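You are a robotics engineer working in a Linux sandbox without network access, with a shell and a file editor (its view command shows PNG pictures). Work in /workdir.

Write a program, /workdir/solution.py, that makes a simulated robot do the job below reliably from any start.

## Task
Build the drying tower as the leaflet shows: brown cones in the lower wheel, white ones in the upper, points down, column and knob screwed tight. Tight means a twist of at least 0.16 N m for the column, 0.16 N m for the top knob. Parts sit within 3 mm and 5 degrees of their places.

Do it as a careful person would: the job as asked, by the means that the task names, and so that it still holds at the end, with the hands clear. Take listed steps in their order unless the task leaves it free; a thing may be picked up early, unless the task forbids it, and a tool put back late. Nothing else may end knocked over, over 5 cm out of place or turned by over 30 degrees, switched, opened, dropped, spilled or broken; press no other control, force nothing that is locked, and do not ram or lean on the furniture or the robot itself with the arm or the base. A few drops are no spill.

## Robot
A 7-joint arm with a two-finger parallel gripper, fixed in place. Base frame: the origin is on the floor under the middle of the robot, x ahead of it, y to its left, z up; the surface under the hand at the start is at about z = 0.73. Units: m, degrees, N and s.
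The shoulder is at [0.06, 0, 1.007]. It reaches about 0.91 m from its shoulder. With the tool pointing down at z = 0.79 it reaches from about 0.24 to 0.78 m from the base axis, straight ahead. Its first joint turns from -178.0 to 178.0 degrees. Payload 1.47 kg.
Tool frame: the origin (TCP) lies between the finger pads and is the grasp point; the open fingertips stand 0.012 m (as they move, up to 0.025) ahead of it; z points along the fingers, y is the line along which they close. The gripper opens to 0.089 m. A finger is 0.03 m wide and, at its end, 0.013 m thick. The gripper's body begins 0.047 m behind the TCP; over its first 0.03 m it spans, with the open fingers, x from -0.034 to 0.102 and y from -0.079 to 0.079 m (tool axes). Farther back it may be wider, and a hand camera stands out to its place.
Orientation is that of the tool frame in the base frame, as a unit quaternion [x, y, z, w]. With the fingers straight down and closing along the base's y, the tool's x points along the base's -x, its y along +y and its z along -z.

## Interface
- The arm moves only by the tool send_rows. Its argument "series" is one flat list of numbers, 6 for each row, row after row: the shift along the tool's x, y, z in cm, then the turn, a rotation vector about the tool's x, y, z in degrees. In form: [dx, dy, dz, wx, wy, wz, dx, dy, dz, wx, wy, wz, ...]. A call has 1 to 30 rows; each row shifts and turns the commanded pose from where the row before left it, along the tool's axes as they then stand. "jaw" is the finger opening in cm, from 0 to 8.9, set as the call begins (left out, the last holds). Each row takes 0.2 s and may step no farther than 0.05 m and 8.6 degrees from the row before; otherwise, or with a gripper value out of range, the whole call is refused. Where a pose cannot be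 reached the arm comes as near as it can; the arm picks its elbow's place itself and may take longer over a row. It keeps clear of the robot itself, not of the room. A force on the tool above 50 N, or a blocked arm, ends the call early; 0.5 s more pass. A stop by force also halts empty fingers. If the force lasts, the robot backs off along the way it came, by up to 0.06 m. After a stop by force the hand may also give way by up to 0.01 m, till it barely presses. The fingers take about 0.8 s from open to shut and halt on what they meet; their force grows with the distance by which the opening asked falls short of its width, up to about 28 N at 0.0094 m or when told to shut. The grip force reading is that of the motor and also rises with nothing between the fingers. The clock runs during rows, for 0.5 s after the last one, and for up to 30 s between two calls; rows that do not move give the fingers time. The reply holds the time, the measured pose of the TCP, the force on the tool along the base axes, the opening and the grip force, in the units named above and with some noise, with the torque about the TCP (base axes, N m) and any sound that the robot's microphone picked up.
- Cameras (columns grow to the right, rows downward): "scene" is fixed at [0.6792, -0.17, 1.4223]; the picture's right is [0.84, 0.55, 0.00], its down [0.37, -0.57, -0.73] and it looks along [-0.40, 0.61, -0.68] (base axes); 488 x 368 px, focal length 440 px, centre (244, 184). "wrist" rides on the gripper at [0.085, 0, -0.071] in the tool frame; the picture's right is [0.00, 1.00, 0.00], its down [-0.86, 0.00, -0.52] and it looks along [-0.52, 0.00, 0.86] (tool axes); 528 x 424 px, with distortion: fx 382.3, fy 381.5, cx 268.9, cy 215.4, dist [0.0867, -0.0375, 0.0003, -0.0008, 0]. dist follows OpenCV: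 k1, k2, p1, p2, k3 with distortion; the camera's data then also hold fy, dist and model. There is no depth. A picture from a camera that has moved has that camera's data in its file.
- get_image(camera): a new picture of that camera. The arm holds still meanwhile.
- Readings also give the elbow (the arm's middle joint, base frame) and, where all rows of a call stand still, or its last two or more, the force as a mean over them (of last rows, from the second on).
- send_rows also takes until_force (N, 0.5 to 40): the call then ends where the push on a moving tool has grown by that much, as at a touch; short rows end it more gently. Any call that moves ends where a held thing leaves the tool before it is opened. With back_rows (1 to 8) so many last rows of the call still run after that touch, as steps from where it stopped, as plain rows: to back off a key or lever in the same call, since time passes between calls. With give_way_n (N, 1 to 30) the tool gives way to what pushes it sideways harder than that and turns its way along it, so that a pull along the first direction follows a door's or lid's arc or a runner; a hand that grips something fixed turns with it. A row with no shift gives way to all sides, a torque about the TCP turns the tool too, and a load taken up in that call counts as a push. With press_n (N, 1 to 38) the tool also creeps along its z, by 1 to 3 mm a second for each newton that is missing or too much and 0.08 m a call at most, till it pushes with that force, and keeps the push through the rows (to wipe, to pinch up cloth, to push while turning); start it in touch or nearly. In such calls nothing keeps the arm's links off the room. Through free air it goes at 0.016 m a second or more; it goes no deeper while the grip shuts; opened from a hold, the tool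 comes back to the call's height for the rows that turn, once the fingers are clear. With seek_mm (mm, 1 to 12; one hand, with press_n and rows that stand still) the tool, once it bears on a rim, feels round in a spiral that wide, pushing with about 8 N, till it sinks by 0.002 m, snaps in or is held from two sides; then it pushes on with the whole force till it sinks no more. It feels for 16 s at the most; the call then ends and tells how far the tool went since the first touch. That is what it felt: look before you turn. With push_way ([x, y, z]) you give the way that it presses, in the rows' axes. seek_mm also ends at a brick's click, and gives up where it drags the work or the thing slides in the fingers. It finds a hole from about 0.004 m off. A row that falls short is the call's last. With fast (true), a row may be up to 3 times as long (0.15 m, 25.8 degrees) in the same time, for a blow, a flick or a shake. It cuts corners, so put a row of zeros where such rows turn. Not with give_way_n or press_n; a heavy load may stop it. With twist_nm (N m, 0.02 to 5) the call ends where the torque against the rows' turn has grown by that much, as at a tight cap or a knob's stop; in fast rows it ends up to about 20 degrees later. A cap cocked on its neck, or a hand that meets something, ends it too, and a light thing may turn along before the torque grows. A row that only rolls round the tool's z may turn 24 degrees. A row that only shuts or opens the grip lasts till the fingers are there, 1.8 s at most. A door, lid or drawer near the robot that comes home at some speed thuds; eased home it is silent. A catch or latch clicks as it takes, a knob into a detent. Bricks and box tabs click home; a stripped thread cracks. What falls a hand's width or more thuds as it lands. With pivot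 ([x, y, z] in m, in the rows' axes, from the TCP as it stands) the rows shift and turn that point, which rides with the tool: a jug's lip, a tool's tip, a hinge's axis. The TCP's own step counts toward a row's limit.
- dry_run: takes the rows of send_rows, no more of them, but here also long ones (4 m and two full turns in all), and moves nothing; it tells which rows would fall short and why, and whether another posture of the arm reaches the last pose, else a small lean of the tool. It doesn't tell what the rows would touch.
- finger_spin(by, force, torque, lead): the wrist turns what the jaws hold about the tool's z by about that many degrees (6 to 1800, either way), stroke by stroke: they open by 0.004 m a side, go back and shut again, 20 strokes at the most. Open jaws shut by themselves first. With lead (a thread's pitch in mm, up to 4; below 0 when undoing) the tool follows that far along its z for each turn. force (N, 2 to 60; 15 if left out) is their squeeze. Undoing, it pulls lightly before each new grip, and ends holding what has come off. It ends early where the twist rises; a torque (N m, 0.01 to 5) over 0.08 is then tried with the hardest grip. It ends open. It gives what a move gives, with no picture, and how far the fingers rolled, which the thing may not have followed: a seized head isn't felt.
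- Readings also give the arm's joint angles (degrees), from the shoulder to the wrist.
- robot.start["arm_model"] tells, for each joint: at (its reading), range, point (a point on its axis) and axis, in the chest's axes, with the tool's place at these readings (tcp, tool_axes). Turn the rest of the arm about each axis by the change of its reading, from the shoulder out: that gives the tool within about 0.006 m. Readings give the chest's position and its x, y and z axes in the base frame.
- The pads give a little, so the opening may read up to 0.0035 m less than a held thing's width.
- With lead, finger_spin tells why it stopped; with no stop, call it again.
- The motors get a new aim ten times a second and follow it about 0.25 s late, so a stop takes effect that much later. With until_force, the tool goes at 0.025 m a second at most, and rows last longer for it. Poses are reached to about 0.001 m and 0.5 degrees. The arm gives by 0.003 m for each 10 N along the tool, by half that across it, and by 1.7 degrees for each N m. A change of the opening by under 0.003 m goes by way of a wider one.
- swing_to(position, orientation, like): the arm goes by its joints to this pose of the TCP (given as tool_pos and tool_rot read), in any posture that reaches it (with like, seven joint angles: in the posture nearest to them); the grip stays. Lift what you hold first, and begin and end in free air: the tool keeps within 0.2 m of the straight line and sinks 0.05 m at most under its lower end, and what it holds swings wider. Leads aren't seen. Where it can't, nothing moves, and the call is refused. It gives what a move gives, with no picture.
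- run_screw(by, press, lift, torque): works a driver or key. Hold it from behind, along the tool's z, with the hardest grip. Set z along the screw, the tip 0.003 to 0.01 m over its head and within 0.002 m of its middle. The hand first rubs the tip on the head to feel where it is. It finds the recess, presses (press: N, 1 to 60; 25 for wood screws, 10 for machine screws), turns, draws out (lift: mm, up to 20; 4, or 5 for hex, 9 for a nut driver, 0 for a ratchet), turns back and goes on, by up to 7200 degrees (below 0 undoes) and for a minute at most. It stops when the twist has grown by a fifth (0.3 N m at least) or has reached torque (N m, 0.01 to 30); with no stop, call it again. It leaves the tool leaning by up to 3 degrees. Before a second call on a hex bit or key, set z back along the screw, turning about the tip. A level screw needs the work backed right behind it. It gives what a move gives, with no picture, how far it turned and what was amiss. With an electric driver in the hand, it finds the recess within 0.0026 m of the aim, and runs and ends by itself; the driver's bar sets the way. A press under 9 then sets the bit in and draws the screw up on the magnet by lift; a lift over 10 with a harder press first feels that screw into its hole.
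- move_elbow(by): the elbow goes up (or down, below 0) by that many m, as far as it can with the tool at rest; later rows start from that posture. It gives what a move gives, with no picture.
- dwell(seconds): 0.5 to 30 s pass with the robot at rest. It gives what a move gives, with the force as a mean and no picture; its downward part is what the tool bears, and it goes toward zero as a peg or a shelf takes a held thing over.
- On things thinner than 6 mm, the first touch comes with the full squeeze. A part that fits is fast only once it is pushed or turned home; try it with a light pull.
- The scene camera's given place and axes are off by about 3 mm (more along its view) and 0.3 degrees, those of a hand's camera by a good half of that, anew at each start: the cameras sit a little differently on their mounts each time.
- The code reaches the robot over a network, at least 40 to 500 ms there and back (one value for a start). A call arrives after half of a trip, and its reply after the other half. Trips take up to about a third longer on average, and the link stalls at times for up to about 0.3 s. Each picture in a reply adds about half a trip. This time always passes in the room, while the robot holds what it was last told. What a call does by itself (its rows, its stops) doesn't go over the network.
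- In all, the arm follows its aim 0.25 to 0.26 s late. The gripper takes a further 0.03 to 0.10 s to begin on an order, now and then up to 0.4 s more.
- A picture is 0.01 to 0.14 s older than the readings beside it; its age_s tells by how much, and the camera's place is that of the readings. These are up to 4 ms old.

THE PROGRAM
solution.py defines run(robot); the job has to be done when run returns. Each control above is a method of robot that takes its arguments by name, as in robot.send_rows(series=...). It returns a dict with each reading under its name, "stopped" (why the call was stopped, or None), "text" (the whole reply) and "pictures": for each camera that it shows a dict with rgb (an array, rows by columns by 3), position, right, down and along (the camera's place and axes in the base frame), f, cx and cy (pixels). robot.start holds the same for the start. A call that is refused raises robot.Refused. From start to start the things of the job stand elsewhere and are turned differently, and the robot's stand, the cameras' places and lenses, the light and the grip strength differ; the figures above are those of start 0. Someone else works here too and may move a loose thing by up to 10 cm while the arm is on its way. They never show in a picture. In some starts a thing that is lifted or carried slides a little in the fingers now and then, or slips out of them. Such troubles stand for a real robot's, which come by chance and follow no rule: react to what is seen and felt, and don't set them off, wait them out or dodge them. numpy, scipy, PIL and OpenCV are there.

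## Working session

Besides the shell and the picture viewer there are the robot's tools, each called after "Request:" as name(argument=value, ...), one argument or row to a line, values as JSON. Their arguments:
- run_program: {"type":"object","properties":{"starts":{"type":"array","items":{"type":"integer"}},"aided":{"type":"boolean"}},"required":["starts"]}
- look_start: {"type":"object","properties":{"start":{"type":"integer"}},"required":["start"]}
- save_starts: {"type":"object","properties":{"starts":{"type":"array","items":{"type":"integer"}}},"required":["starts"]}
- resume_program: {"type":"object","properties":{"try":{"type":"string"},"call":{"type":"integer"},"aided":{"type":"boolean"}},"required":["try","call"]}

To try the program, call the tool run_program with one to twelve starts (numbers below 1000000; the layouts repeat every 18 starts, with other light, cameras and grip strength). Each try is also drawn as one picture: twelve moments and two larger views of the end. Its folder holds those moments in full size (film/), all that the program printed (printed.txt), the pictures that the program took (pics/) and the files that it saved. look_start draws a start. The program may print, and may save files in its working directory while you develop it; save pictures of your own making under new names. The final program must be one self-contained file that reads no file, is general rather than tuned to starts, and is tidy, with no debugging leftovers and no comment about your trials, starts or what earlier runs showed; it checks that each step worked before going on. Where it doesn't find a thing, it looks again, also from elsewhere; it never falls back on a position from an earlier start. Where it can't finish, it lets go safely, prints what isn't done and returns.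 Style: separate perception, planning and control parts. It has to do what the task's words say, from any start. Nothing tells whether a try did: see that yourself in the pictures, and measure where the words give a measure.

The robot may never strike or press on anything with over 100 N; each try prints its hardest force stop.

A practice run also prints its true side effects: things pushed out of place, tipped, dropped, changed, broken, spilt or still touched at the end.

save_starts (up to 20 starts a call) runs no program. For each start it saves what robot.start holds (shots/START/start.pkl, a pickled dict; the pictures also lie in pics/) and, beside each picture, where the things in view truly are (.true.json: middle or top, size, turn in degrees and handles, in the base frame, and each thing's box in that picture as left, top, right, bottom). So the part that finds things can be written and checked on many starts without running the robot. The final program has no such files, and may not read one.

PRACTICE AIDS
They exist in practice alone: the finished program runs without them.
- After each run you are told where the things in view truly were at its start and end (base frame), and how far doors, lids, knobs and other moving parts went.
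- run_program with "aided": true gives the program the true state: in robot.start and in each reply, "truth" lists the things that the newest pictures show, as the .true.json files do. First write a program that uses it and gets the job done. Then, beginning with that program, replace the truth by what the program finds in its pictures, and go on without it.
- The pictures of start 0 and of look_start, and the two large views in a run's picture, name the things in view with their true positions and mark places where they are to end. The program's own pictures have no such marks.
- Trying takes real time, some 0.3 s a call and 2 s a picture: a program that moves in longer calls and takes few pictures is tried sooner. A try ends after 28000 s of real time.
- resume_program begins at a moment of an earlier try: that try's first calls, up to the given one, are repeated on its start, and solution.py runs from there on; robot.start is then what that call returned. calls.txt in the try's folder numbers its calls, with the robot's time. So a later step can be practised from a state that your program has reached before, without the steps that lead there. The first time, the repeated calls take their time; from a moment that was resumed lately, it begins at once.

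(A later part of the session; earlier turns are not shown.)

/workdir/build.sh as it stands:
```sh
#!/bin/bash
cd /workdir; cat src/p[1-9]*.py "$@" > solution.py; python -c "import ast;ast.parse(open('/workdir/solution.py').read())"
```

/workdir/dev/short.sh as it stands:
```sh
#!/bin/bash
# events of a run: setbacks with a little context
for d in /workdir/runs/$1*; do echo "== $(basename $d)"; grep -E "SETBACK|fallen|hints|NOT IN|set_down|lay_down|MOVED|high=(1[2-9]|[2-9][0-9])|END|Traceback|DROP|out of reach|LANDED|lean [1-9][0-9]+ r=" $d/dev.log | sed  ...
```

```bash
cd /workdir && sed -n 331,620p src/p3_map.py
```

```text
    return depth


class Cloud:
    """The evidence for a part's material in each cell of the space around a place.

    A view speaks for a cell or against it, unless a known body hides the cell
    or the material shows there anyway: on a known body, or on something too large.
    """

    HEIGHT = 0.23

    def __init__(self, views, tint, shape, bodies, place, span, cell):
        self.shape, self.cell = shape, cell
        self.corner = at_height(place - span, TABLE - cell / 2)
        ticks = [np.arange(0, size, cell) for size in (2 * span, 2 * span, self.HEIGHT)]
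        self.cells = self.corner + np.stack(np.meshgrid(*ticks, indexing="ij"), axis=-1)
        flat = self.cells.reshape(len(ticks[0]), -1, 3).astype(np.float32)
        alike = [body for body in bodies if MATERIALS.get(body.shape) == MATERIALS[shape]]
        votes, voters = np.zeros((2, *flat.shape[:2]))
        for view in views:
            found, pixels, depths = materials(view, tint), view.project(flat), depth_map(view, bodies)
            scale = view.focal[0] / np.linalg.norm(view.eye - place)
            size = (shape.radius + 0.005) * scale
            foreign = broad((cv2.blur(found["table"], (3, 3)) < 0.5) & (depths > 5), 1.2 * size, 0.5 * size)
            telling = view.clear * (depth_map(view, alike) > 5) * ~foreign
            seen = sample(telling, pixels) * (np.linalg.norm(flat - view.eye, axis=-1) < sample(depths, pixels) + 0.006)
            material = cv2.morphologyEx(found[MATERIALS[shape]], cv2.MORPH_CLOSE, disc_kernel(0.003 * scale))
            votes += seen * (sample(material, pixels) - 0.6) / 0.4
            voters += seen
        evidence = (votes / (np.maximum(voters, 3) + 1)).reshape(self.cells.shape[:3])
        self.evidence = np.pad(evidence[1:-1, 1:-1, 1:-1], 1, constant_values=-0.5)
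        self.gaps = self.cells[..., 2] - TABLE
        for body in bodies:
            low, high = (self.index(body.middle + k * (body.shape.radius + 0.05)) for k in (-1, 1))
            box = tuple(slice(a, b + 1) for a, b in zip(low, high))
            self.gaps[box] = np.minimum(self.gaps[box], body.distance(self.cells[box]))
        self.evidence[self.gaps < 0] = -1
        self.evidence[self.gaps > max(shape.height, 2 * shape.radius)] = -1

    def index(self, points):
        cell = np.round((points - self.corner) / self.cell).astype(int)
        return tuple(np.moveaxis(np.clip(cell, 0, np.array(self.cells.shape[:3]) - 1), -1, 0))

    def support(self, middles, axes, doubt=1.0):
        """The mean evidence inside the part, less if it hovers, for poses given by its middle and its axis.

        The doubt is the weight of the evidence against it.
        """
        skin = self.shape.skin[::len(self.shape.skin) // 50 + 1]
        core = (skin - self.shape.height / 2 * UP) * [0.7, 0.7, 0.9]
        across = unit(np.cross(axes, [0.6, 0.8, 1e-3]))
        cells = self.index(middles[..., None, :] + core @ np.stack([across, np.cross(axes, across), axes], axis=-2))
        evidence, hovering = self.evidence[cells], np.maximum(self.gaps[cells].min(axis=-1) - 0.008, 0)
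        return np.maximum(evidence, doubt * evidence).mean(axis=-1) - 20 * doubt * hovering

    def guesses(self, count):
        """Unlike poses in which the part holds the most evidence, each with that evidence; the best first."""
        dice = np.random.default_rng(0)
        smooth = gaussian_filter(np.maximum(self.evidence, 0), self.shape.radius / self.cell / 2)
        tops = smooth == maximum_filter(smooth, 3)
        middles = np.repeat(self.cells[tops][np.argsort(-smooth[tops])[:70]], 3, axis=0)
        choices = unit(dice.normal(size=(len(middles), 300, 3)))
        rows = np.arange(len(middles))
        axes = choices[rows, self.support(middles[:, None], choices, 0.0).argmax(axis=1)]
        for size, doubt in zip(np.geomspace(1.0, 0.1, 16), np.linspace(0, 1, 16) ** 2):
            steps = dice.normal(size=(len(rows), 40, 7)) * size * (np.arange(40) > 0)[:, None]
            trial_middles = (middles[:, None] + steps[..., :1] * axes[:, None] * self.shape.height / 4
                             + 0.003 * steps[..., 1:4])
            trial_axes = unit(axes[:, None] + 0.12 * steps[..., 4:])
            values = self.support(trial_middles, trial_axes, doubt)
            middles, axes = (trials[rows, values.argmax(axis=1)] for trials in (trial_middles, trial_axes))
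        found = []
        for value, middle, axis in sorted(zip(values.max(axis=1), middles, axes), key=lambda item: -item[0]):
            if all(np.linalg.norm(middle - other.middle) > 0.02 or abs(axis @ other.pose.axis) < 0.97
                   for _, other in found):
                found.append((float(value), Body.along(self.shape, middle, axis)))
        return found[:count]


def settled(body):
    """The body set straight if it nearly stands on an end, and on the table if it nearly touches it."""
    if not 4 < body.pose.lean < 176:
        turn = np.cross(body.pose.axis, np.sign(body.pose.axis[2]) * UP)
        body = Body(body.shape, nudged(body.pose, np.append(np.zeros(3), turn), body.middle))
    gap = body.pose.apply(body.shape.skin)[:, 2].min() - TABLE
    return Body(body.shape, body.pose.shifted(-gap * UP)) if gap < 0.0035 else body


def is_new(body, known):
    """Whether a body is not one of the known ones seen anew."""
    if body.shape is WHEEL:
        return all(np.linalg.norm(other.middle - body.middle) > 0.036 for other in known if other.shape is WHEEL)
    return all(other.distance(body.middle) > -0.001 for other in known)


def rough_poses(views, tint, shape, bodies, place, span):
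    """Rough poses of a part within this span of a place, each with its evidence.

    A wheel falls more or less flat, and a standing column mirrors the table: these are sought on the map.
    """
    found, table = [], TableMap(views, tint)
    if shape is not WHEEL:
        found = Cloud(views, tint, shape, bodies, place, span, 0.0015 + span / 110).guesses(5)
    for lift in {WHEEL: (0.0, 0.015, 0.035, 0.06, 0.09, 0.125), COLUMN: (0.0, 0.03, 0.045, 0.065)}.get(shape, ()):
        found += [(evidence, Body(shape, Pose(spot + lift * UP))) for spot, evidence in table.candidates(shape, lift)[:3]
                  if level_distance(spot, place) < 1.4 * span]
    return [(evidence, body) for evidence, body in found if evidence > 0.11 and is_new(body, bodies)]


def variants(body):
    """The poses that are easily taken for this rough one."""
    shape, axis = body.shape, body.pose.axis
    if shape is KNOB:
        return [Body.along(shape, body.middle, way) for way in (UP, *map(heading, range(0, 180, 30)))]
    if shape is WHEEL or body.pose.lean == 0:
        return [body]
    found = [body]
    if abs(axis[2]) < 0.4 and body.middle[2] < TABLE + 0.03:
        found.append(Body.along(shape, at_height(body.middle, TABLE + 0.85 * shape.radius), heading(bearing(axis))))
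    if abs(axis[2]) > 0.95 and body.middle[2] < TABLE + 0.08:
        found.append(Body(shape, Pose(at_height(body.middle, TABLE))))
    return found + [other.flipped() for other in found]


def refine(views, body, others):
    """Fits a part to the views from a rough pose. Returns it and how sure that is: two views have to confirm it."""
    shape = body.shape
    body, _ = fit(views, body, ANY_WAY * 0.5, others, body.middle, {WHEEL: (16, 12, 8, 6, 4), COLUMN: (9, 6, 4)}.get(shape, (6, 4)))
    if shape is WHEEL:
        body = spin_to_holes(views, body, others)
    elif shape is not KNOB:
        body = slide_along(views, body, others)
    elif ends_swapped(views, body, others):
        body = body.flipped()
    body, share = fit(views, body, ANY_WAY * 0.5, others, body.middle)
    singly = sorted(fit([view], body, SLIDE * 0.01, others, reaches=(2,))[1] for view in views)
    return body, min(share, 1.2 * singly[-2]) * is_new(body, others)


def find_fallen(views, tint, guess, bodies):
    """The part near where it is guessed to be, in any pose, from close views; and how sure that is."""
    seeds = [guess, *(body for _, body in rough_poses(views, tint, guess.shape, bodies, guess.middle, 0.11))]
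    best = max((refine(views, body, bodies) for seed in seeds for body in variants(seed)), key=lambda result: result[1])
    if guess.shape in CONES:
        best = max(best, refine(views, best[0].flipped(), bodies), key=lambda result: result[1])
    return settled(best[0]), best[1]


def hints(views, scene, shape, centres):
    """Rough poses around the centres in which views from above suggest a missing part, the likeliest first."""
    slots = [slot for slot in scene.slots if shape in CONES and is_new(Body(shape, slot), scene.bodies)]
    found = [(1.0, cone) for cone in find_cones(views, scene.tint, slots, scene.bodies) if cone.shape is shape]
    for centre in centres:
        nearest = sorted(views, key=lambda view: level_distance(view.eye, centre))[:5]
        found += rough_poses(nearest, scene.tint, shape, scene.bodies, at_height(centre, TABLE + 0.05), 0.28)
    guesses = []
    for _, body in sorted(found, key=lambda guess: -guess[0]):
        apart = all(level_distance(body.middle, other.middle) > 0.05 for other in guesses)
        if apart and scene.surroundings.admits(body):
            guesses.append(body)
    return guesses[:3]


class Surroundings:
    """What the table map tells beyond the known bodies: free room, the front edge, tall things."""

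    TALL, LEAN = 0.28, 0.35

    def __init__(self, table, bodies):
        self.table = table
        bare, seen = table.bare()
        floor = np.dstack([table.cells, np.full(bare.shape, TABLE + 0.008)])
        known = np.zeros_like(bare)
        for body in bodies:
            near = np.abs(table.cells - body.position[:2]).max(axis=-1) < body.shape.radius + 0.01
            known[near] |= body.distance(floor[near]) < 0.008
        self.room = cv2.distanceTransform((bare | known).astype(np.uint8), cv2.DIST_L2, 5) * table.CELL
        unknown = cv2.morphologyEx((seen & ~bare & ~known).astype(np.uint8), cv2.MORPH_OPEN, np.ones((11, 11)))
        self.foreign = cv2.dilate(unknown, disc_kernel(2)) > 0
        radii = np.arange(0.15, table.SPAN, 0.01)
        rays = at_height(SHOULDER, TABLE) + circle(1.0, 0.0, 480)[:, None] * radii[:, None]
        inside = np.all((rays[..., :2] > table.cells[0, 0]) & (rays[..., :2] < table.cells[-1, -1]), axis=-1)
        past_edge = np.cumsum((bare | known)[table.index(rays)] & inside, axis=1) > 2
        tall = past_edge & inside & (unknown[table.index(rays)] > 0)
        points = []
        for height in np.arange(0.0, self.TALL, 0.02):
            solid = (tall & np.roll(tall, int(height * self.LEAN / 0.01), axis=1)).astype(np.uint8)
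            points.append(rays[solid > cv2.erode(solid, np.ones((3, 3)))] + height * UP)
        self.tall = np.vstack(points)

    def admits(self, body):
        """Whether a body lies over the table within the arm's reach, and is not just the edge of something else."""
        edge = body.shape in CONES and self.foreign[self.table.index(body.middle)]
        return reach_of(body.middle) < 0.85 and self.room_at(body.middle + circle(0.08, 0.0, 12)).max() > 0.01 and not edge

    def room_at(self, points):
        """How far the table reaches around these points, apart from the known bodies on it."""
        return self.room[self.table.index(points)]


class Scene:
    """What is known of the table: the tower, the loose parts, the block and the surroundings."""

    def __init__(self):
        self.tower, self.loose, self.tint, self.surroundings = None, [], None, None

    @property
    def bodies(self):
        return (self.tower.bodies if self.tower else []) + self.loose

    @property
    def missing(self):
        """The shapes of the parts that are neither mounted nor found, in the leaflet's order."""
        shapes = [step.shape for step in STEPS[self.tower.done if self.tower else 0:]]
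        for body in self.loose:
            if body.shape in shapes:
                shapes.remove(body.shape)
        return shapes

    @property
    def slots(self):
        return [block.pose * Pose(slot) for block in self.loose if block.shape is BLOCK for slot in BLOCK_SLOTS]

    def add(self, body):
        """Takes note of a part if one like it is missing, and tells so. A cone in a slot gets that slot's pose."""
        for slot in self.slots if body.shape in CONES and body.pose.lean < 10 else []:
            if level_distance(slot.position, body.position) < 0.005 and body.position[2] < slot.position[2] + 0.012:
                body = Body(body.shape, slot)
        new = body.shape in self.missing and is_new(body, self.loose)
        if new:
            self.loose.append(body)
        return new

    def remove(self, body):
        """Forgets a loose part, or a cone in the uppermost wheel."""
        if body in self.loose:
            self.loose.remove(body)
        else:
            self.tower = self.tower.without(body)

    def stands_ready(self, body):
        """Whether a loose part stands as the kit has it: a cone in a slot, any other upright on the table."""
        if body.shape in CONES:
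            return any(np.allclose(slot.position, body.position, atol=0.004) for slot in self.slots) and body.pose.lean < 4
        return body.pose.lean < 4 and body.position[2] < TABLE + 0.004

    def follow_block(self, table):
        """Finds the carrying block, and moves the cones in its slots along with it. Returns block and cones."""
        pose, score = table.block()
        kept = [body for body in self.loose if body.shape is BLOCK]
        kept += [body for body in self.loose if body.shape in CONES and self.stands_ready(body)]
        if score < 0.4:
            return kept
        block, _ = locate(table.views, Body(BLOCK, pose))
        if not kept:
            self.loose.append(block)
            return [block]
        shift = block.spun(180 * (abs(wrap(block.pose.yaw - kept[0].pose.yaw)) > 90)).pose * kept[0].pose.inverse()
        for body in kept:
            body.pose = shift * body.pose
        return kept

    def survey(self, views, untouched):
        """Updates the scene from views from above, and tells whether they show the tower.

        Parts that are still where they were are kept. While the kit is untouched, all parts stand upright.
        """
        self.tint = table_tint(views)
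        table = TableMap(views, self.tint)
        tower = find_tower(table, self.tower)
        self.tower = tower or self.tower
        kept = self.follow_block(table)
        for body in [body for body in self.loose if body not in kept]:
            seen, share = locate(views, body, besides(self.bodies, body), 0.4)
            if share > 0.4:
                kept.append(seen)
        self.loose = kept
        if untouched:
            for cone in find_cones(views, self.tint, self.slots, kept[:1]):
                self.add(cone)
            for shape in (WHEEL, KNOB, COLUMN):
                for body in find_upright(table, shape, self.missing.count(shape), self.bodies):
                    self.add(body)
        self.surroundings = Surroundings(table, self.bodies)
        return bool(tower)
```

```bash
cd /workdir && ./build.sh dev/debug.py
```

```text
(no output)
```

Request:
run_program(
  starts=[70,54,55,56,57,58,59,60,61,68,71,66],
  aided=true,
)

```text
start 70: the program ran to its end; ended at 1161 s after 465 calls; force stops 0; side effects: none; picture: runs/032_start70/film.png
truly, at the start (base frame, m): tower foot middle [0.336, 0.023, 0.765], turned -173.0 degrees; cone wheel middle [0.411, 0.265, 0.75], turned 94.0 degrees; cone wheel middle [0.564, 0.319, 0.75], turned -7.0 degrees; brown cone middle [0.467, -0.055, 0.78], turned -88.0 degrees; brown cone middle [0.468, -0.093, 0.78], turned -88.0 degrees; brown cone middle [0.47, -0.131, 0.78], turned -88.0 degrees; brown cone middle [0.471, -0.168, 0.78], turned -88.0 degrees; brown cone middle [0.473, -0.206, 0.78], turned -88.0 degrees; white cone middle [0.512, -0.053, 0.78], turned -88.0 degrees; white cone middle [0.513, -0.091, 0.78], turned -88.0 degrees; white cone middle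 [0.515, -0.129, 0.78], turned -88.0 degrees; white cone middle [0.516, -0.167, 0.78], turned -88.0 degrees; white cone middle [0.518, -0.205, 0.78], turned -88.0 degrees; column middle [0.337, 0.404, 0.786], turned -106.0 degrees; top knob middle [0.585, -0.034, 0.741], turned -31.0 degrees; carrying block middle [0.492, -0.13, 0.745], turned -88.0 degrees
truly, at the end (base frame, m): tower foot middle [0.336, 0.023, 0.765], turned -173.0 degrees; cone wheel middle [0.336, 0.024, 0.872], turned 74.0 degrees; cone wheel middle [0.336, 0.023, 0.77], turned -63.0 degrees; brown cone middle [0.294, 0.044, 0.795], turned -147.0 degrees; brown cone middle [0.342, 0.069, 0.795], turned 3.0 degrees; white cone middle [0.349, 0.068, 0.897], turned -83.0 degrees; white cone middle [0.353, -0.019, 0.897], turned -62.0 degrees; white cone middle [0.298, 0.05, 0.897], turned -72.0 degrees; white cone middle [0.301, -0.004, 0.897], turned -50.0 degrees; white cone middle [0.382, 0.026, 0.897], turned -60.0 degrees; top knob middle [0.336, 0.023, 0.904], turned -66.0 degrees; carrying block middle [0.492, -0.13, 0.745], turned -88.0 degrees
RESULT built

start 54: the program ran to its end; ended at 1096 s after 404 calls; force stops 0; side effects: none; picture: runs/032_start54/film.png
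truly, at the start (base frame, m): tower foot middle [0.254, 0.35, 0.765], turned -80.0 degrees; cone wheel middle [0.414, 0.527, 0.75], turned -33.0 degrees; cone wheel middle [0.229, 0.634, 0.75], turned -43.0 degrees; brown cone middle [0.431, 0.297, 0.78], turned -41.0 degrees; brown cone middle [0.46, 0.272, 0.78], turned -41.0 degrees; brown cone middle [0.489, 0.248, 0.78], turned -41.0 degrees; brown cone middle [0.517, 0.223, 0.78], turned -41.0 degrees; brown cone middle [0.546, 0.198, 0.78], turned -41.0 degrees; white cone middle [0.46, 0.331, 0.78], turned -41.0 degrees; white cone middle [0.489, 0.307, 0.78], turned -41.0 degrees; white cone middle [0.518, 0.282, 0.78], turned -41.0 degrees; white cone middle [0.547, 0.257, 0.78], turned -41.0 degrees; white cone middle [0.576, 0.233, 0.78], turned -41.0 degrees; column middle [0.031, 0.634, 0.786], turned -31.0 degrees; top knob middle [0.163, 0.55, 0.741], turned -73.0 degrees; carrying block middle [0.503, 0.265, 0.745], turned -41.0 degrees
truly, at the end (base frame, m): tower foot middle [0.254, 0.35, 0.765], turned -80.0 degrees; cone wheel middle [0.254, 0.35, 0.872], turned 62.0 degrees; cone wheel middle [0.254, 0.35, 0.77], turned -82.0 degrees; brown cone middle [0.3, 0.341, 0.795], turned -80.0 degrees; brown cone middle [0.213, 0.329, 0.795], turned -40.0 degrees; brown cone middle [0.261, 0.304, 0.795], turned 29.0 degrees; white cone middle [0.261, 0.305, 0.897], turned 1.0 degrees; white cone middle [0.3, 0.343, 0.897], turned -1.0 degrees; white cone middle [0.222, 0.383, 0.897], turned -25.0 degrees; white cone middle [0.213, 0.33, 0.897], turned -23.0 degrees; white cone middle [0.276, 0.391, 0.897], turned -3.0 degrees; column middle [0.254, 0.35, 0.847], turned -70.0 degrees; top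 knob middle [0.254, 0.35, 0.904], turned -96.0 degrees; carrying block middle [0.503, 0.265, 0.745], turned -40.0 degrees
RESULT built

start 55: the program ran to its end; ended at 966 s after 356 calls; force stops 0; side effects: none; picture: runs/032_start55/film.png
truly, at the start (base frame, m): tower foot middle [0.422, 0.397, 0.765], turned 44.0 degrees; cone wheel middle [0.186, 0.464, 0.75], turned -124.0 degrees; cone wheel middle [0.23, 0.728, 0.75], turned 163.0 degrees; brown cone middle [0.507, 0.267, 0.78], turned -22.0 degrees; brown cone middle [0.542, 0.252, 0.78], turned -22.0 degrees; brown cone middle [0.578, 0.238, 0.78], turned -22.0 degrees; brown cone middle [0.613, 0.224, 0.78], turned -22.0 degrees; brown cone middle [0.648, 0.209, 0.78], turned -22.0 degrees; white cone middle [0.524, 0.308, 0.78], turned -22.0 degrees; white cone middle [0.559, 0.294, 0.78], turned -22.0 degrees; white cone middle [0.595, 0.28, 0.78], turned -22.0 degrees; white cone middle [0.63, 0.265, 0.78], turned -22.0 degrees; white cone middle [0.665, 0.251, 0.78], turned -22.0 degrees; column middle [0.287, 0.616, 0.786], turned -71.0 degrees; top knob middle [0.329, 0.248, 0.741], turned -8.0 degrees; carrying block middle [0.586, 0.259, 0.745], turned -22.0 degrees
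truly, at the end (base frame, m): tower foot middle [0.422, 0.397, 0.765], turned 44.0 degrees; cone wheel middle [0.422, 0.396, 0.872], turned -171.0 degrees; cone wheel middle [0.421, 0.397, 0.77], turned 118.0 degrees; brown cone middle [0.415, 0.352, 0.795], turned 6.0 degrees; brown cone middle [0.462, 0.377, 0.795], turned -21.0 degrees; brown cone middle [0.453, 0.43, 0.795], turned 47.0 degrees; brown cone middle [0.376, 0.389, 0.795], turned 12.0 degrees; white cone middle [0.414, 0.351, 0.897], turned 49.0 degrees; white cone middle [0.462, 0.376, 0.897], turned 55.0 degrees; white cone middle [0.401, 0.438, 0.897], turned 16.0 degrees; white cone middle [0.377, 0.39, 0.897], turned 18.0 degrees; white cone middle [0.455, 0.429, 0.897], turned 47.0 degrees; column middle [0.422, 0.397, 0.847], turned -92.0 degrees; top knob middle [0.422, 0.397, 0.904], turned 34.0 degrees; leaflet middle [0.593, 0.594, 0.863], turned -34.0 degrees; carrying block middle [0.585, 0.258, 0.745], turned -22.0 degrees
RESULT built

start 56: the program ran to its end; ended at 1024 s after 396 calls; force stops 0; side effects: none; picture: runs/032_start56/film.png
truly, at the start (base frame, m): tower foot middle [0.338, 0.488, 0.765], turned -110.0 degrees; cone wheel middle [0.08, 0.537, 0.75], turned -38.0 degrees; cone wheel middle [0.202, 0.658, 0.75], turned -136.0 degrees; brown cone middle [0.43, 0.361, 0.78], turned -59.0 degrees; brown cone middle [0.449, 0.328, 0.78], turned -59.0 degrees; brown cone middle [0.469, 0.295, 0.78], turned -59.0 degrees; brown cone middle [0.488, 0.263, 0.78], turned -59.0 degrees; brown cone middle [0.508, 0.23, 0.78], turned -59.0 degrees; white cone middle [0.468, 0.384, 0.78], turned -59.0 degrees; white cone middle [0.488, 0.351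, 0.78], turned -59.0 degrees; white cone middle [0.507, 0.318, 0.78], turned -59.0 degrees; white cone middle [0.527, 0.286, 0.78], turned -59.0 degrees; white cone middle [0.546, 0.253, 0.78], turned -59.0 degrees; column middle [0.014, 0.742, 0.786], turned -34.0 degrees; top knob middle [0.42, 0.607, 0.741], turned 95.0 degrees; carrying block middle [0.488, 0.307, 0.745], turned -59.0 degrees
truly, at the end (base frame, m): tower foot middle [0.338, 0.488, 0.765], turned -110.0 degrees; cone wheel middle [0.339, 0.488, 0.872], turned -84.0 degrees; cone wheel middle [0.338, 0.488, 0.77], turned -156.0 degrees; brown cone middle [0.342, 0.442, 0.795], turned -4.0 degrees; brown cone middle [0.383, 0.477, 0.795], turned -9.0 degrees; brown cone middle [0.296, 0.469, 0.795], turned -49.0 degrees; white cone middle [0.361, 0.528, 0.897], turned -42.0 degrees; white cone middle [0.343, 0.442, 0.897], turned -35.0 degrees; white cone middle [0.383, 0.479, 0.897], turned -33.0 degrees; white cone middle [0.296, 0.469, 0.897], turned -17.0 degrees; white cone middle [0.308, 0.522, 0.897], turned -27.0 degrees; column middle [0.338, 0.488, 0.847], turned -81.0 degrees; top knob middle [0.338, 0.488, 0.904], turned -37.0 degrees; carrying block middle [0.488, 0.307, 0.745], turned -59.0 degrees; leaflet middle [0.492, 0.774, 0.863], turned -46.0 degrees
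RESULT built

start 57: the program ran to its end; ended at 902 s after 357 calls; force stops 0; side effects: none; picture: runs/032_start57/film.png
truly, at the start (base frame, m): tower foot middle [0.138, 0.406, 0.765], turned 21.0 degrees; cone wheel middle [-0.03, 0.572, 0.75], turned -164.0 degrees; cone wheel middle [0.217, 0.752, 0.75], turned -132.0 degrees; brown cone middle [0.379, 0.39, 0.78], turned -61.0 degrees; brown cone middle [0.397, 0.356, 0.78], turned -61.0 degrees; brown cone middle [0.416, 0.323, 0.78], turned -61.0 degrees; brown cone middle [0.434, 0.29, 0.78], turned -61.0 degrees; brown cone middle [0.452, 0.257, 0.78], turned -61.0 degrees; white cone middle [0.418, 0.411, 0.78], turned -61.0 degrees; white cone middle [0.437, 0.378, 0.78], turned -61.0 degrees; white cone middle [0.455, 0.345, 0.78], turned -61.0 degrees; white cone middle [0.474, 0.312, 0.78], turned -61.0 degrees; white cone middle [0.492, 0.278, 0.78], turned -61.0 degrees; column middle [0.09, 0.639, 0.786], turned -30.0 degrees; top knob middle [0.202, 0.593, 0.741], turned -70.0 degrees
truly, at the end (base frame, m): tower foot middle [0.138, 0.406, 0.765], turned 21.0 degrees; cone wheel middle [0.137, 0.406, 0.872], turned 153.0 degrees; cone wheel middle [0.138, 0.405, 0.77], turned 152.0 degrees; brown cone middle [0.104, 0.374, 0.795], turned -64.0 degrees; brown cone middle [0.183, 0.411, 0.795], turned -89.0 degrees; brown cone middle [0.158, 0.364, 0.795], turned -20.0 degrees; white cone middle [0.144, 0.451, 0.897], turned -165.0 degrees; white cone middle [0.158, 0.365, 0.897], turned -76.0 degrees; white cone middle [0.183, 0.414, 0.897], turned -73.0 degrees; white cone middle [0.097, 0.426, 0.897], turned -2.0 degrees; white cone middle [0.105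, 0.373, 0.897], turned -2.0 degrees; top knob middle [0.138, 0.406, 0.904], turned -61.0 degrees; carrying block middle [0.435, 0.334, 0.745], turned -61.0 degrees
RESULT built

start 58: the program ran to its end; ended at 893 s after 325 calls; force stops 0; side effects: none; picture: runs/032_start58/film.png
truly, at the start (base frame, m): tower foot middle [0.441, 0.466, 0.765], turned 100.0 degrees; cone wheel middle [0.161, 0.589, 0.75], turned 156.0 degrees; cone wheel middle [0.349, 0.652, 0.75], turned 64.0 degrees; brown cone middle [0.53, 0.294, 0.78], turned -23.0 degrees; brown cone middle [0.565, 0.279, 0.78], turned -23.0 degrees; brown cone middle [0.6, 0.265, 0.78], turned -23.0 degrees; brown cone middle [0.635, 0.25, 0.78], turned -23.0 degrees; brown cone middle [0.67, 0.235, 0.78], turned -23.0 degrees; white cone middle [0.547, 0.336, 0.78], turned -23.0 degrees; white cone middle [0.582, 0.321, 0.78], turned -23.0 degrees; white cone middle [0.617, 0.306, 0.78], turned -23.0 degrees; white cone middle [0.652, 0.292, 0.78], turned -23.0 degrees; white cone middle [0.687, 0.277, 0.78], turned -23.0 degrees; column middle [0.147, 0.732, 0.786], turned -46.0 degrees; top knob middle [0.271, 0.533, 0.741], turned 119.0 degrees
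truly, at the end (base frame, m): tower foot middle [0.441, 0.466, 0.765], turned 100.0 degrees; cone wheel middle [0.441, 0.466, 0.872], turned 124.0 degrees; cone wheel middle [0.441, 0.466, 0.77], turned 52.0 degrees; brown cone middle [0.439, 0.42, 0.795], turned 11.0 degrees; brown cone middle [0.397, 0.454, 0.795], turned 10.0 degrees; brown cone middle [0.485, 0.45, 0.795], turned -14.0 degrees; white cone middle [0.439, 0.419, 0.897], turned 1.0 degrees; white cone middle [0.484, 0.451, 0.897], turned -4.0 degrees; white cone middle [0.416, 0.504, 0.897], turned 28.0 degrees; white cone middle [0.397, 0.454, 0.897], turned 29.0 degrees; white cone middle [0.469, 0.502, 0.897], turned 48.0 degrees; top knob middle [0.441, 0.466, 0.904], turned 106.0 degrees; carrying block middle [0.608, 0.285, 0.745], turned -23.0 degrees; leaflet middle [0.574, 0.773, 0.863], turned -58.0 degrees
RESULT built

start 59: the program ran to its end; ended at 880 s after 355 calls; force stops 0; side effects: none; picture: runs/032_start59/film.png
truly, at the start (base frame, m): tower foot middle [0.284, 0.549, 0.765], turned -69.0 degrees; cone wheel middle [0.063, 0.5, 0.75], turned 110.0 degrees; cone wheel middle [0.117, 0.7, 0.75], turned 29.0 degrees; brown cone middle [0.335, 0.327, 0.78], turned -16.0 degrees; brown cone middle [0.372, 0.316, 0.78], turned -16.0 degrees; brown cone middle [0.408, 0.306, 0.78], turned -16.0 degrees; brown cone middle [0.445, 0.295, 0.78], turned -16.0 degrees; brown cone middle [0.481, 0.284, 0.78], turned -16.0 degrees; white cone middle [0.348, 0.37, 0.78], turned -16.0 degrees; white cone middle [0.385, 0.36, 0.78], turned -16.0 degrees; white cone middle [0.421, 0.349, 0.78], turned -16.0 degrees; white cone middle [0.457, 0.338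, 0.78], turned -16.0 degrees; white cone middle [0.494, 0.328, 0.78], turned -16.0 degrees; column middle [-0.118, 0.651, 0.786], turned -61.0 degrees; top knob middle [-0.047, 0.728, 0.741], turned 102.0 degrees; carrying block middle [0.415, 0.327, 0.745], turned -16.0 degrees
truly, at the end (base frame, m): tower foot middle [0.284, 0.549, 0.765], turned -69.0 degrees; cone wheel middle [0.285, 0.549, 0.872], turned 67.0 degrees; cone wheel middle [0.285, 0.549, 0.77], turned -5.0 degrees; brown cone middle [0.331, 0.545, 0.795], turned -63.0 degrees; brown cone middle [0.296, 0.504, 0.795], turned 19.0 degrees; brown cone middle [0.245, 0.524, 0.795], turned -19.0 degrees; white cone middle [0.303, 0.591, 0.897], turned 19.0 degrees; white cone middle [0.246, 0.526, 0.897], turned -5.0 degrees; white cone middle [0.33, 0.544, 0.897], turned 8.0 degrees; white cone middle [0.295, 0.505, 0.897], turned 12.0 degrees; white cone middle [0.251, 0.58, 0.897], turned 2.0 degrees; column middle [0.284, 0.549, 0.847], turned -83.0 degrees; top knob middle [0.284, 0.549, 0.904], turned 79.0 degrees; leaflet middle [0.449, 0.735, 0.863], turned -53.0 degrees; carrying block middle [0.415, 0.327, 0.745], turned -16.0 degrees
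RESULT built

start 60: the program ran to its end; ended at 918 s after 337 calls; force stops 0; side effects: none; picture: runs/032_start60/film.png
truly, at the start (base frame, m): tower foot middle [0.386, 0.357, 0.765], turned 91.0 degrees; cone wheel middle [0.169, 0.493, 0.75], turned 136.0 degrees; cone wheel middle [0.3, 0.781, 0.75], turned 171.0 degrees; brown cone middle [0.591, 0.346, 0.78], turned -74.0 degrees; brown cone middle [0.601, 0.31, 0.78], turned -74.0 degrees; brown cone middle [0.612, 0.273, 0.78], turned -74.0 degrees; brown cone middle [0.622, 0.237, 0.78], turned -74.0 degrees; brown cone middle [0.632, 0.2, 0.78], turned -74.0 degrees; white cone middle [0.634, 0.359, 0.78], turned -74.0 degrees; white cone middle [0.645, 0.322, 0.78], turned -74.0 degrees; white cone middle [0.655, 0.286, 0.78], turned -74.0 degrees; white cone middle [0.665, 0.249, 0.78], turned -74.0 degrees; white cone middle [0.676, 0.213, 0.78], turned -74.0 degrees; column middle [0.089, 0.586, 0.786], turned -15.0 degrees; top knob middle [0.436, 0.521, 0.741], turned -65.0 degrees; carrying block middle [0.633, 0.279, 0.745], turned -74.0 degrees
truly, at the end (base frame, m): tower foot middle [0.386, 0.357, 0.765], turned 91.0 degrees; cone wheel middle [0.386, 0.357, 0.872], turned 117.0 degrees; cone wheel middle [0.387, 0.357, 0.77], turned 48.0 degrees; brown cone middle [0.363, 0.397, 0.795], turned 7.0 degrees; brown cone middle [0.382, 0.311, 0.795], turned -92.0 degrees; brown cone middle [0.342, 0.347, 0.795], turned -43.0 degrees; white cone middle [0.419, 0.389, 0.897], turned -133.0 degrees; white cone middle [0.341, 0.35, 0.897], turned -50.0 degrees; white cone middle [0.366, 0.398, 0.897], turned -45.0 degrees; white cone middle [0.379,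 0.312, 0.897], turned -22.0 degrees; white cone middle [0.427, 0.336, 0.897], turned -61.0 degrees; column middle [0.386, 0.357, 0.847], turned -35.0 degrees; top knob middle [0.386, 0.357, 0.904], turned -110.0 degrees; carrying block middle [0.633, 0.279, 0.745], turned -74.0 degrees; leaflet middle [0.67, 0.566, 0.863], turned -39.0 degrees
RESULT built

start 61: the program ran to its end; ended at 984 s after 399 calls; force stops 0; side effects: none; picture: runs/032_start61/film.png
truly, at the start (base frame, m): tower foot middle [0.203, 0.311, 0.765], turned -74.0 degrees; cone wheel middle [0.079, 0.577, 0.75], turned -126.0 degrees; cone wheel middle [0.186, 0.679, 0.75], turned -133.0 degrees; brown cone middle [0.349, 0.417, 0.78], turned -22.0 degrees; brown cone middle [0.384, 0.403, 0.78], turned -22.0 degrees; brown cone middle [0.419, 0.389, 0.78], turned -22.0 degrees; brown cone middle [0.455, 0.375, 0.78], turned -22.0 degrees; brown cone middle [0.49, 0.361, 0.78], turned -22.0 degrees; white cone middle [0.365, 0.459, 0.78], turned -22.0 degrees; white cone middle [0.4, 0.445, 0.78], turned -22.0 degrees; white cone middle [0.436, 0.431, 0.78], turned -22.0 degrees; white cone middle [0.471, 0.417, 0.78], turned -22.0 degrees; white cone middle [0.506, 0.403, 0.78], turned -22.0 degrees; column middle [-0.086, 0.641, 0.786], turned -67.0 degrees; top knob middle [0.115, 0.43, 0.741], turned 38.0 degrees; carrying block middle [0.427, 0.41, 0.745], turned -22.0 degrees
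truly, at the end (base frame, m): tower foot middle [0.203, 0.311, 0.765], turned -74.0 degrees; cone wheel middle [0.203, 0.311, 0.872], turned -153.0 degrees; cone wheel middle [0.203, 0.311, 0.77], turned -7.0 degrees; brown cone middle [0.163, 0.288, 0.795], turned -22.0 degrees; brown cone middle [0.17, 0.342, 0.795], turned 63.0 degrees; brown cone middle [0.212, 0.265, 0.795], turned 35.0 degrees; brown cone middle [0.222, 0.353, 0.795], turned 64.0 degrees; white cone middle [0.17, 0.344, 0.897], turned -11.0 degrees; white cone middle [0.162, 0.291, 0.897], turned -25.0 degrees; white cone middle [0.249, 0.304, 0.897], turned 6.0 degrees; white cone middle [0.21, 0.266, 0.897], turned 12.0 degrees; white cone middle [0.224, 0.352, 0.897], turned 61.0 degrees; column middle [0.203, 0.311, 0.847], turned -103.0 degrees; top knob middle [0.203, 0.311, 0.904], turned 11.0 degrees; carrying block middle [0.427, 0.41, 0.745], turned -22.0 degrees
RESULT built

start 68: the program ran to its end; ended at 1273 s after 507 calls; force stops 0; side effects: none; picture: runs/032_start68/film.png
truly, at the start (base frame, m): tower foot middle [0.342, 0.452, 0.765], turned -46.0 degrees; cone wheel middle [0.16, 0.562, 0.75], turned -135.0 degrees; cone wheel middle [0.376, 0.672, 0.75], turned 37.0 degrees; brown cone middle [0.479, 0.396, 0.78], turned -58.0 degrees; brown cone middle [0.499, 0.364, 0.78], turned -58.0 degrees; brown cone middle [0.519, 0.331, 0.78], turned -58.0 degrees; brown cone middle [0.539, 0.299, 0.78], turned -58.0 degrees; brown cone middle [0.559, 0.267, 0.78], turned -58.0 degrees; white cone middle [0.517, 0.42, 0.78], turned -58.0 degrees; white cone middle [0.537, 0.387, 0.78], turned -58.0 degrees; white cone middle [0.557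, 0.355, 0.78], turned -58.0 degrees; white cone middle [0.577, 0.323, 0.78], turned -58.0 degrees; white cone middle [0.597, 0.291, 0.78], turned -58.0 degrees; column middle [0.248, 0.761, 0.786], turned -69.0 degrees; top knob middle [0.259, 0.374, 0.741], turned -125.0 degrees; carrying block middle [0.538, 0.343, 0.745], turned -58.0 degrees
truly, at the end (base frame, m): tower foot middle [0.342, 0.452, 0.765], turned -46.0 degrees; cone wheel middle [0.342, 0.452, 0.872], turned -130.0 degrees; cone wheel middle [0.342, 0.451, 0.77], turned 13.0 degrees; brown cone middle [0.388, 0.461, 0.795], turned -97.0 degrees; brown cone middle [0.312, 0.417, 0.795], turned -59.0 degrees; brown cone middle [0.366, 0.412, 0.795], turned -167.0 degrees; white cone middle [0.313, 0.417, 0.897], turned -40.0 degrees; white cone middle [0.345, 0.498, 0.897], turned -40.0 degrees; white cone middle [0.3, 0.469, 0.897], turned 60.0 degrees; white cone middle [0.387, 0.463, 0.897], turned -26.0 degrees; white cone middle [0.367, 0.413, 0.897], turned -38.0 degrees; top knob middle [0.342, 0.452, 0.904], turned 104.0 degrees; carrying block middle [0.538, 0.343, 0.745], turned -58.0 degrees
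RESULT built

start 71: the program ran to its end; ended at 1176 s after 473 calls; force stops 0; side effects: none; picture: runs/032_start71/film.png
truly, at the start (base frame, m): tower foot middle [0.391, 0.458, 0.765], turned -128.0 degrees; cone wheel middle [0.205, 0.575, 0.75], turned 47.0 degrees; cone wheel middle [0.276, 0.745, 0.75], turned -120.0 degrees; brown cone middle [0.43, 0.275, 0.78], turned -39.0 degrees; brown cone middle [0.46, 0.251, 0.78], turned -39.0 degrees; brown cone middle [0.489, 0.227, 0.78], turned -39.0 degrees; brown cone middle [0.519, 0.204, 0.78], turned -39.0 degrees; brown cone middle [0.549, 0.18, 0.78], turned -39.0 degrees; white cone middle [0.458, 0.31, 0.78], turned -39.0 degrees; white cone middle [0.488, 0.286, 0.78], turned -39.0 degrees; white cone middle [0.517, 0.262, 0.78], turned -39.0 degrees; white cone middle [0.547, 0.239, 0.78], turned -39.0 degrees; white cone middle [0.577, 0.215, 0.78], turned -39.0 degrees; column middle [0.033, 0.66, 0.786], turned -79.0 degrees; top knob middle [0.43, 0.582, 0.741], turned -152.0 degrees
truly, at the end (base frame, m): tower foot middle [0.391, 0.458, 0.765], turned -128.0 degrees; cone wheel middle [0.391, 0.458, 0.872], turned -18.0 degrees; cone wheel middle [0.391, 0.459, 0.77], turned -162.0 degrees; brown cone middle [0.391, 0.412, 0.795], turned 21.0 degrees; brown cone middle [0.434, 0.445, 0.795], turned -77.0 degrees; brown cone middle [0.348, 0.445, 0.795], turned -45.0 degrees; white cone middle [0.348, 0.445, 0.897], turned -24.0 degrees; white cone middle [0.364, 0.496, 0.897], turned -34.0 degrees; white cone middle [0.435, 0.444, 0.897], turned 1.0 degrees; white cone middle [0.391, 0.413, 0.897], turned 6.0 degrees; white cone middle [0.418,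 0.495, 0.897], turned 40.0 degrees; top knob middle [0.391, 0.458, 0.904], turned -171.0 degrees; carrying block middle [0.503, 0.245, 0.745], turned -38.0 degrees; leaflet middle [0.645, 0.709, 0.863], turned -40.0 degrees
RESULT built

start 66: the program ran to its end; ended at 926 s after 353 calls; force stops 0; side effects: none; picture: runs/032_start66/film.png
truly, at the start (base frame, m): tower foot middle [0.275, 0.481, 0.765], turned 148.0 degrees; cone wheel middle [0.064, 0.537, 0.75], turned 134.0 degrees; cone wheel middle [0.197, 0.671, 0.75], turned -64.0 degrees; brown cone middle [0.415, 0.34, 0.78], turned -74.0 degrees; brown cone middle [0.425, 0.304, 0.78], turned -74.0 degrees; brown cone middle [0.436, 0.267, 0.78], turned -74.0 degrees; brown cone middle [0.446, 0.231, 0.78], turned -74.0 degrees; brown cone middle [0.457, 0.194, 0.78], turned -74.0 degrees; white cone middle [0.458, 0.353, 0.78], turned -74.0 degrees; white cone middle [0.469, 0.316, 0.78], turned -74.0 degrees; white cone middle [0.479, 0.279, 0.78], turned -74.0 degrees; white cone middle [0.489, 0.243, 0.78], turned -74.0 degrees; white cone middle [0.5, 0.206, 0.78], turned -74.0 degrees; column middle [-0.039, 0.59, 0.786], turned -37.0 degrees; top knob middle [0.187, 0.3, 0.741], turned -9.0 degrees; carrying block middle [0.457, 0.273, 0.745], turned -74.0 degrees
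truly, at the end (base frame, m): tower foot middle [0.274, 0.476, 0.765], turned 148.0 degrees; cone wheel middle [0.274, 0.476, 0.872], turned 136.0 degrees; cone wheel middle [0.275, 0.476, 0.77], turned -79.0 degrees; brown cone middle [0.283, 0.432, 0.795], turned -75.0 degrees; brown cone middle [0.235, 0.454, 0.795], turned -69.0 degrees; brown cone middle [0.321, 0.471, 0.795], turned -174.0 degrees; white cone middle [0.294, 0.518, 0.897], turned -48.0 degrees; white cone middle [0.282, 0.43, 0.897], turned -45.0 degrees; white cone middle [0.32, 0.469, 0.897], turned -26.0 degrees; white cone middle [0.233, 0.454, 0.897], turned -60.0 degrees; white cone middle [0.241, 0.508, 0.897], turned -103.0 degrees; column middle [0.274, 0.476, 0.847], turned -70.0 degrees; top knob middle [0.274, 0.476, 0.904], turned -3.0 degrees; carrying block middle [0.457, 0.273, 0.745], turned -74.0 degrees; leaflet middle [0.609, 0.561, 0.863], turned -33.0 degrees
RESULT built
```

```bash
cd /workdir && dev/short.sh 032 | grep -v "MOVED" | cut -c1-170
```

```text
== 032_start54
  lowered high=38.1 r=0.400 roll=-0 pitch=0 off [0.3 0.1 0. ]
#206 !!! SETBACK the part slipped in the fingers
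  hints cpu=76 knob(0.55@79 z14) lean 32 knob(0.41@61 z173) lean 96
  fallen knob(0.55@79 z11) lean 0 share 0.77 err [ 0.7 -0.8  0.1] lean 0.0/0
  NOT IN PLACE
END #404 t=1095.5 done=14 cpu=135
== 032_start55
#164 !!! SETBACK the wheel is not where it was
  hints cpu=79 wheel(0.57@69 z20) lean 0 wheel(0.54@48 z80) lean 0 wheel(0.54@76 z145) lean 0
  fallen wheel(0.57@69 z20) lean 0 share 0.87 err [-0.1 -1.   0. ] lean 0.0/0 yaw -0.2
END #356 t=965.7 done=14 cpu=139
== 032_start56
#64 set_down 6 seats lean 0
  NOT IN PLACE
  NOT IN PLACE
END #396 t=1023.8 done=14 cpu=132
== 032_start57
  lowered high=19.2 r=0.376 roll=30 pitch=0 off [0.7 0.7 0. ]
END #357 t=902.1 done=14 cpu=110
== 032_start58
#44 set_down 6 seats lean 0
  NOT IN PLACE
END #325 t=892.7 done=14 cpu=106
== 032_start59
#187 set_down 6 seats lean 0
END #355 t=880.5 done=14 cpu=111
== 032_start60
  NOT IN PLACE
  lowered high=36.1 r=0.484 roll=-0 pitch=-0 off [-0.2 -0.6  0. ]
  lowered high=19.7 r=0.445 roll=0 pitch=0 off [ 0.  -0.2  0. ]
END #337 t=918.1 done=14 cpu=114
== 032_start61
#33 !!! SETBACK the wheel is not where it was
  hints cpu=22 wheel(0.75@85 z20) lean 0 wheel(0.58@88 z80) lean 0 wheel(0.71@88 z145) lean 0
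  fallen wheel(0.75@85 z20) lean 0 share 0.82 err [0.9 0.4 0. ] lean 0.0/0 yaw 0.5
  NOT IN PLACE
END #399 t=983.5 done=14 cpu=114
== 032_start66
  lowered high=13.2 r=0.527 roll=-1 pitch=0 off [ 0.3 -1.   0. ]
  NOT IN PLACE
END #353 t=925.9 done=14 cpu=109
== 032_start68
#58 set_down 6 seats lean 0
#77 !!! SETBACK the part slipped in the fingers
#77 lay_down 
  hints cpu=33 column(0.61@14 z121) lean 0
  fallen column(0.58@14 z13) lean 99 share 0.37 err [ 2.9 -0.5 -0.2] lean 98.7/91
  fallen column(0.58@14 z13) lean 91 share 0.51 err [ 0.4 -0.4 -0.4] lean 90.6/91
#118 take column(0.58@14 z13) lean 91 r=0.582 roll=-0 pitch=0
#127 set_down 24 seats lean 90
  fallen column(0.58@4 z13) lean 90 share 0.54 err [-0.5 -1.3  0.7] lean 90.5/91
#148 take column(0.58@4 z13) lean 90 r=0.581 roll=100 pitch=-10
#157 set_down 6 seats lean 0
  NOT IN PLACE
#329 set_down 6 seats lean 0
  NOT IN PLACE
  NOT IN PLACE
END #507 t=1273.4 done=14 cpu=254
== 032_start70
#31 !!! SETBACK the part slipped in the fingers
#32 !!! SETBACK a move was stopped: stopped in row 1: the held thing left the tool; the commanded pose is now the measured one
  hints cpu=21 wheel(0.60@32 z20) lean 0 wheel(0.45@36 z80) lean 0
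  fallen wheel(0.60@32 z20) lean 0 share 0.86 err [-1.   0.6  0. ] lean 0.0/0 yaw 0.3
  lowered high=36.4 r=0.278 roll=-33 pitch=-20 off [ 0.4 -0.2  0. ]
  lowered high=19.2 r=0.293 roll=60 pitch=-0 off [ 0.7 -1.   0. ]
  lowered high=20.0 r=0.295 roll=60 pitch=-0 off [-0.2 -0.7  0. ]
  lowered high=19.8 r=0.292 roll=60 pitch=-0 off [ 0.2 -0.9  0. ]
  lowered high=20.0 r=0.292 roll=60 pitch=-0 off [-0.4 -1.1  0. ]
  lowered high=16.8 r=0.242 roll=59 pitch=-40 off [ 0.  -0.5  0. ]
  lowered high=16.6 r=0.242 roll=59 pitch=-40 off [ 0.3 -0.6  0. ]
  lowered high=16.6 r=0.242 roll=59 pitch=-40 off [ 0.4 -0.3  0. ]
#228 !!! SETBACK the brown cone does not go into its place
#228 set_down 5 seats lean 0
  lowered high=17.5 r=0.451 roll=0 pitch=-40 off [-0.1 -0.8  0. ]
  lowered high=17.6 r=0.451 roll=0 pitch=-40 off [-0.1 -0.3  0. ]
  lowered high=17.4 r=0.451 roll=0 pitch=-40 off [ 0.2 -0.7  0. ]
#247 !!! SETBACK the brown cone cannot be put down
#247 lay_down 
#250 !!! SETBACK the part slipped in the fingers
  hints cpu=91 brown cone(0.52@-40 z38) lean 179
  fallen brown cone(0.48@-40 z5) lean 88 share 0.93 err [-0.2  0.2 -0.5] lean 87.9/88
#276 take brown cone(0.48@-40 z5) lean 88 r=0.505 roll=-0 pitch=-40
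  lowered high=36.5 r=0.276 roll=4 pitch=0 off [1. 0. 0.]
END #465 t=1160.5 done=14 cpu=155
== 032_start71
#32 !!! SETBACK the part slipped in the fingers
  hints cpu=23 wheel(0.74@72 z20) lean 0 wheel(0.59@76 z80) lean 0 wheel(0.70@76 z145) lean 0
  fallen wheel(0.75@72 z20) lean 0 share 0.88 err [0.3 0.6 0. ] lean 0.0/0 yaw -0.3
  lowered high=37.1 r=0.562 roll=-14 pitch=10 off [0.3 0.2 0. ]
  NOT IN PLACE
#222 !!! SETBACK the part slipped in the fingers
  hints cpu=95 wheel(0.58@69 z20) lean 0 wheel(0.56@54 z80) lean 0 wheel(0.55@62 z145) lean 0
  fallen wheel(0.58@69 z20) lean 0 share 0.91 err [1.  1.2 0. ] lean 0.0/0 yaw -0.0
#322 !!! SETBACK the part slipped in the fingers
#323 lay_down 
  hints cpu=135 white cone(0.61@76 z43) lean 3 white cone(0.52@60 z185) lean 178
  fallen white cone(0.61@76 z42) lean 0 share 0.72 err [0.9 0.9 0. ] lean 0.0/0
END #473 t=1176.3 done=14 cpu=185
```

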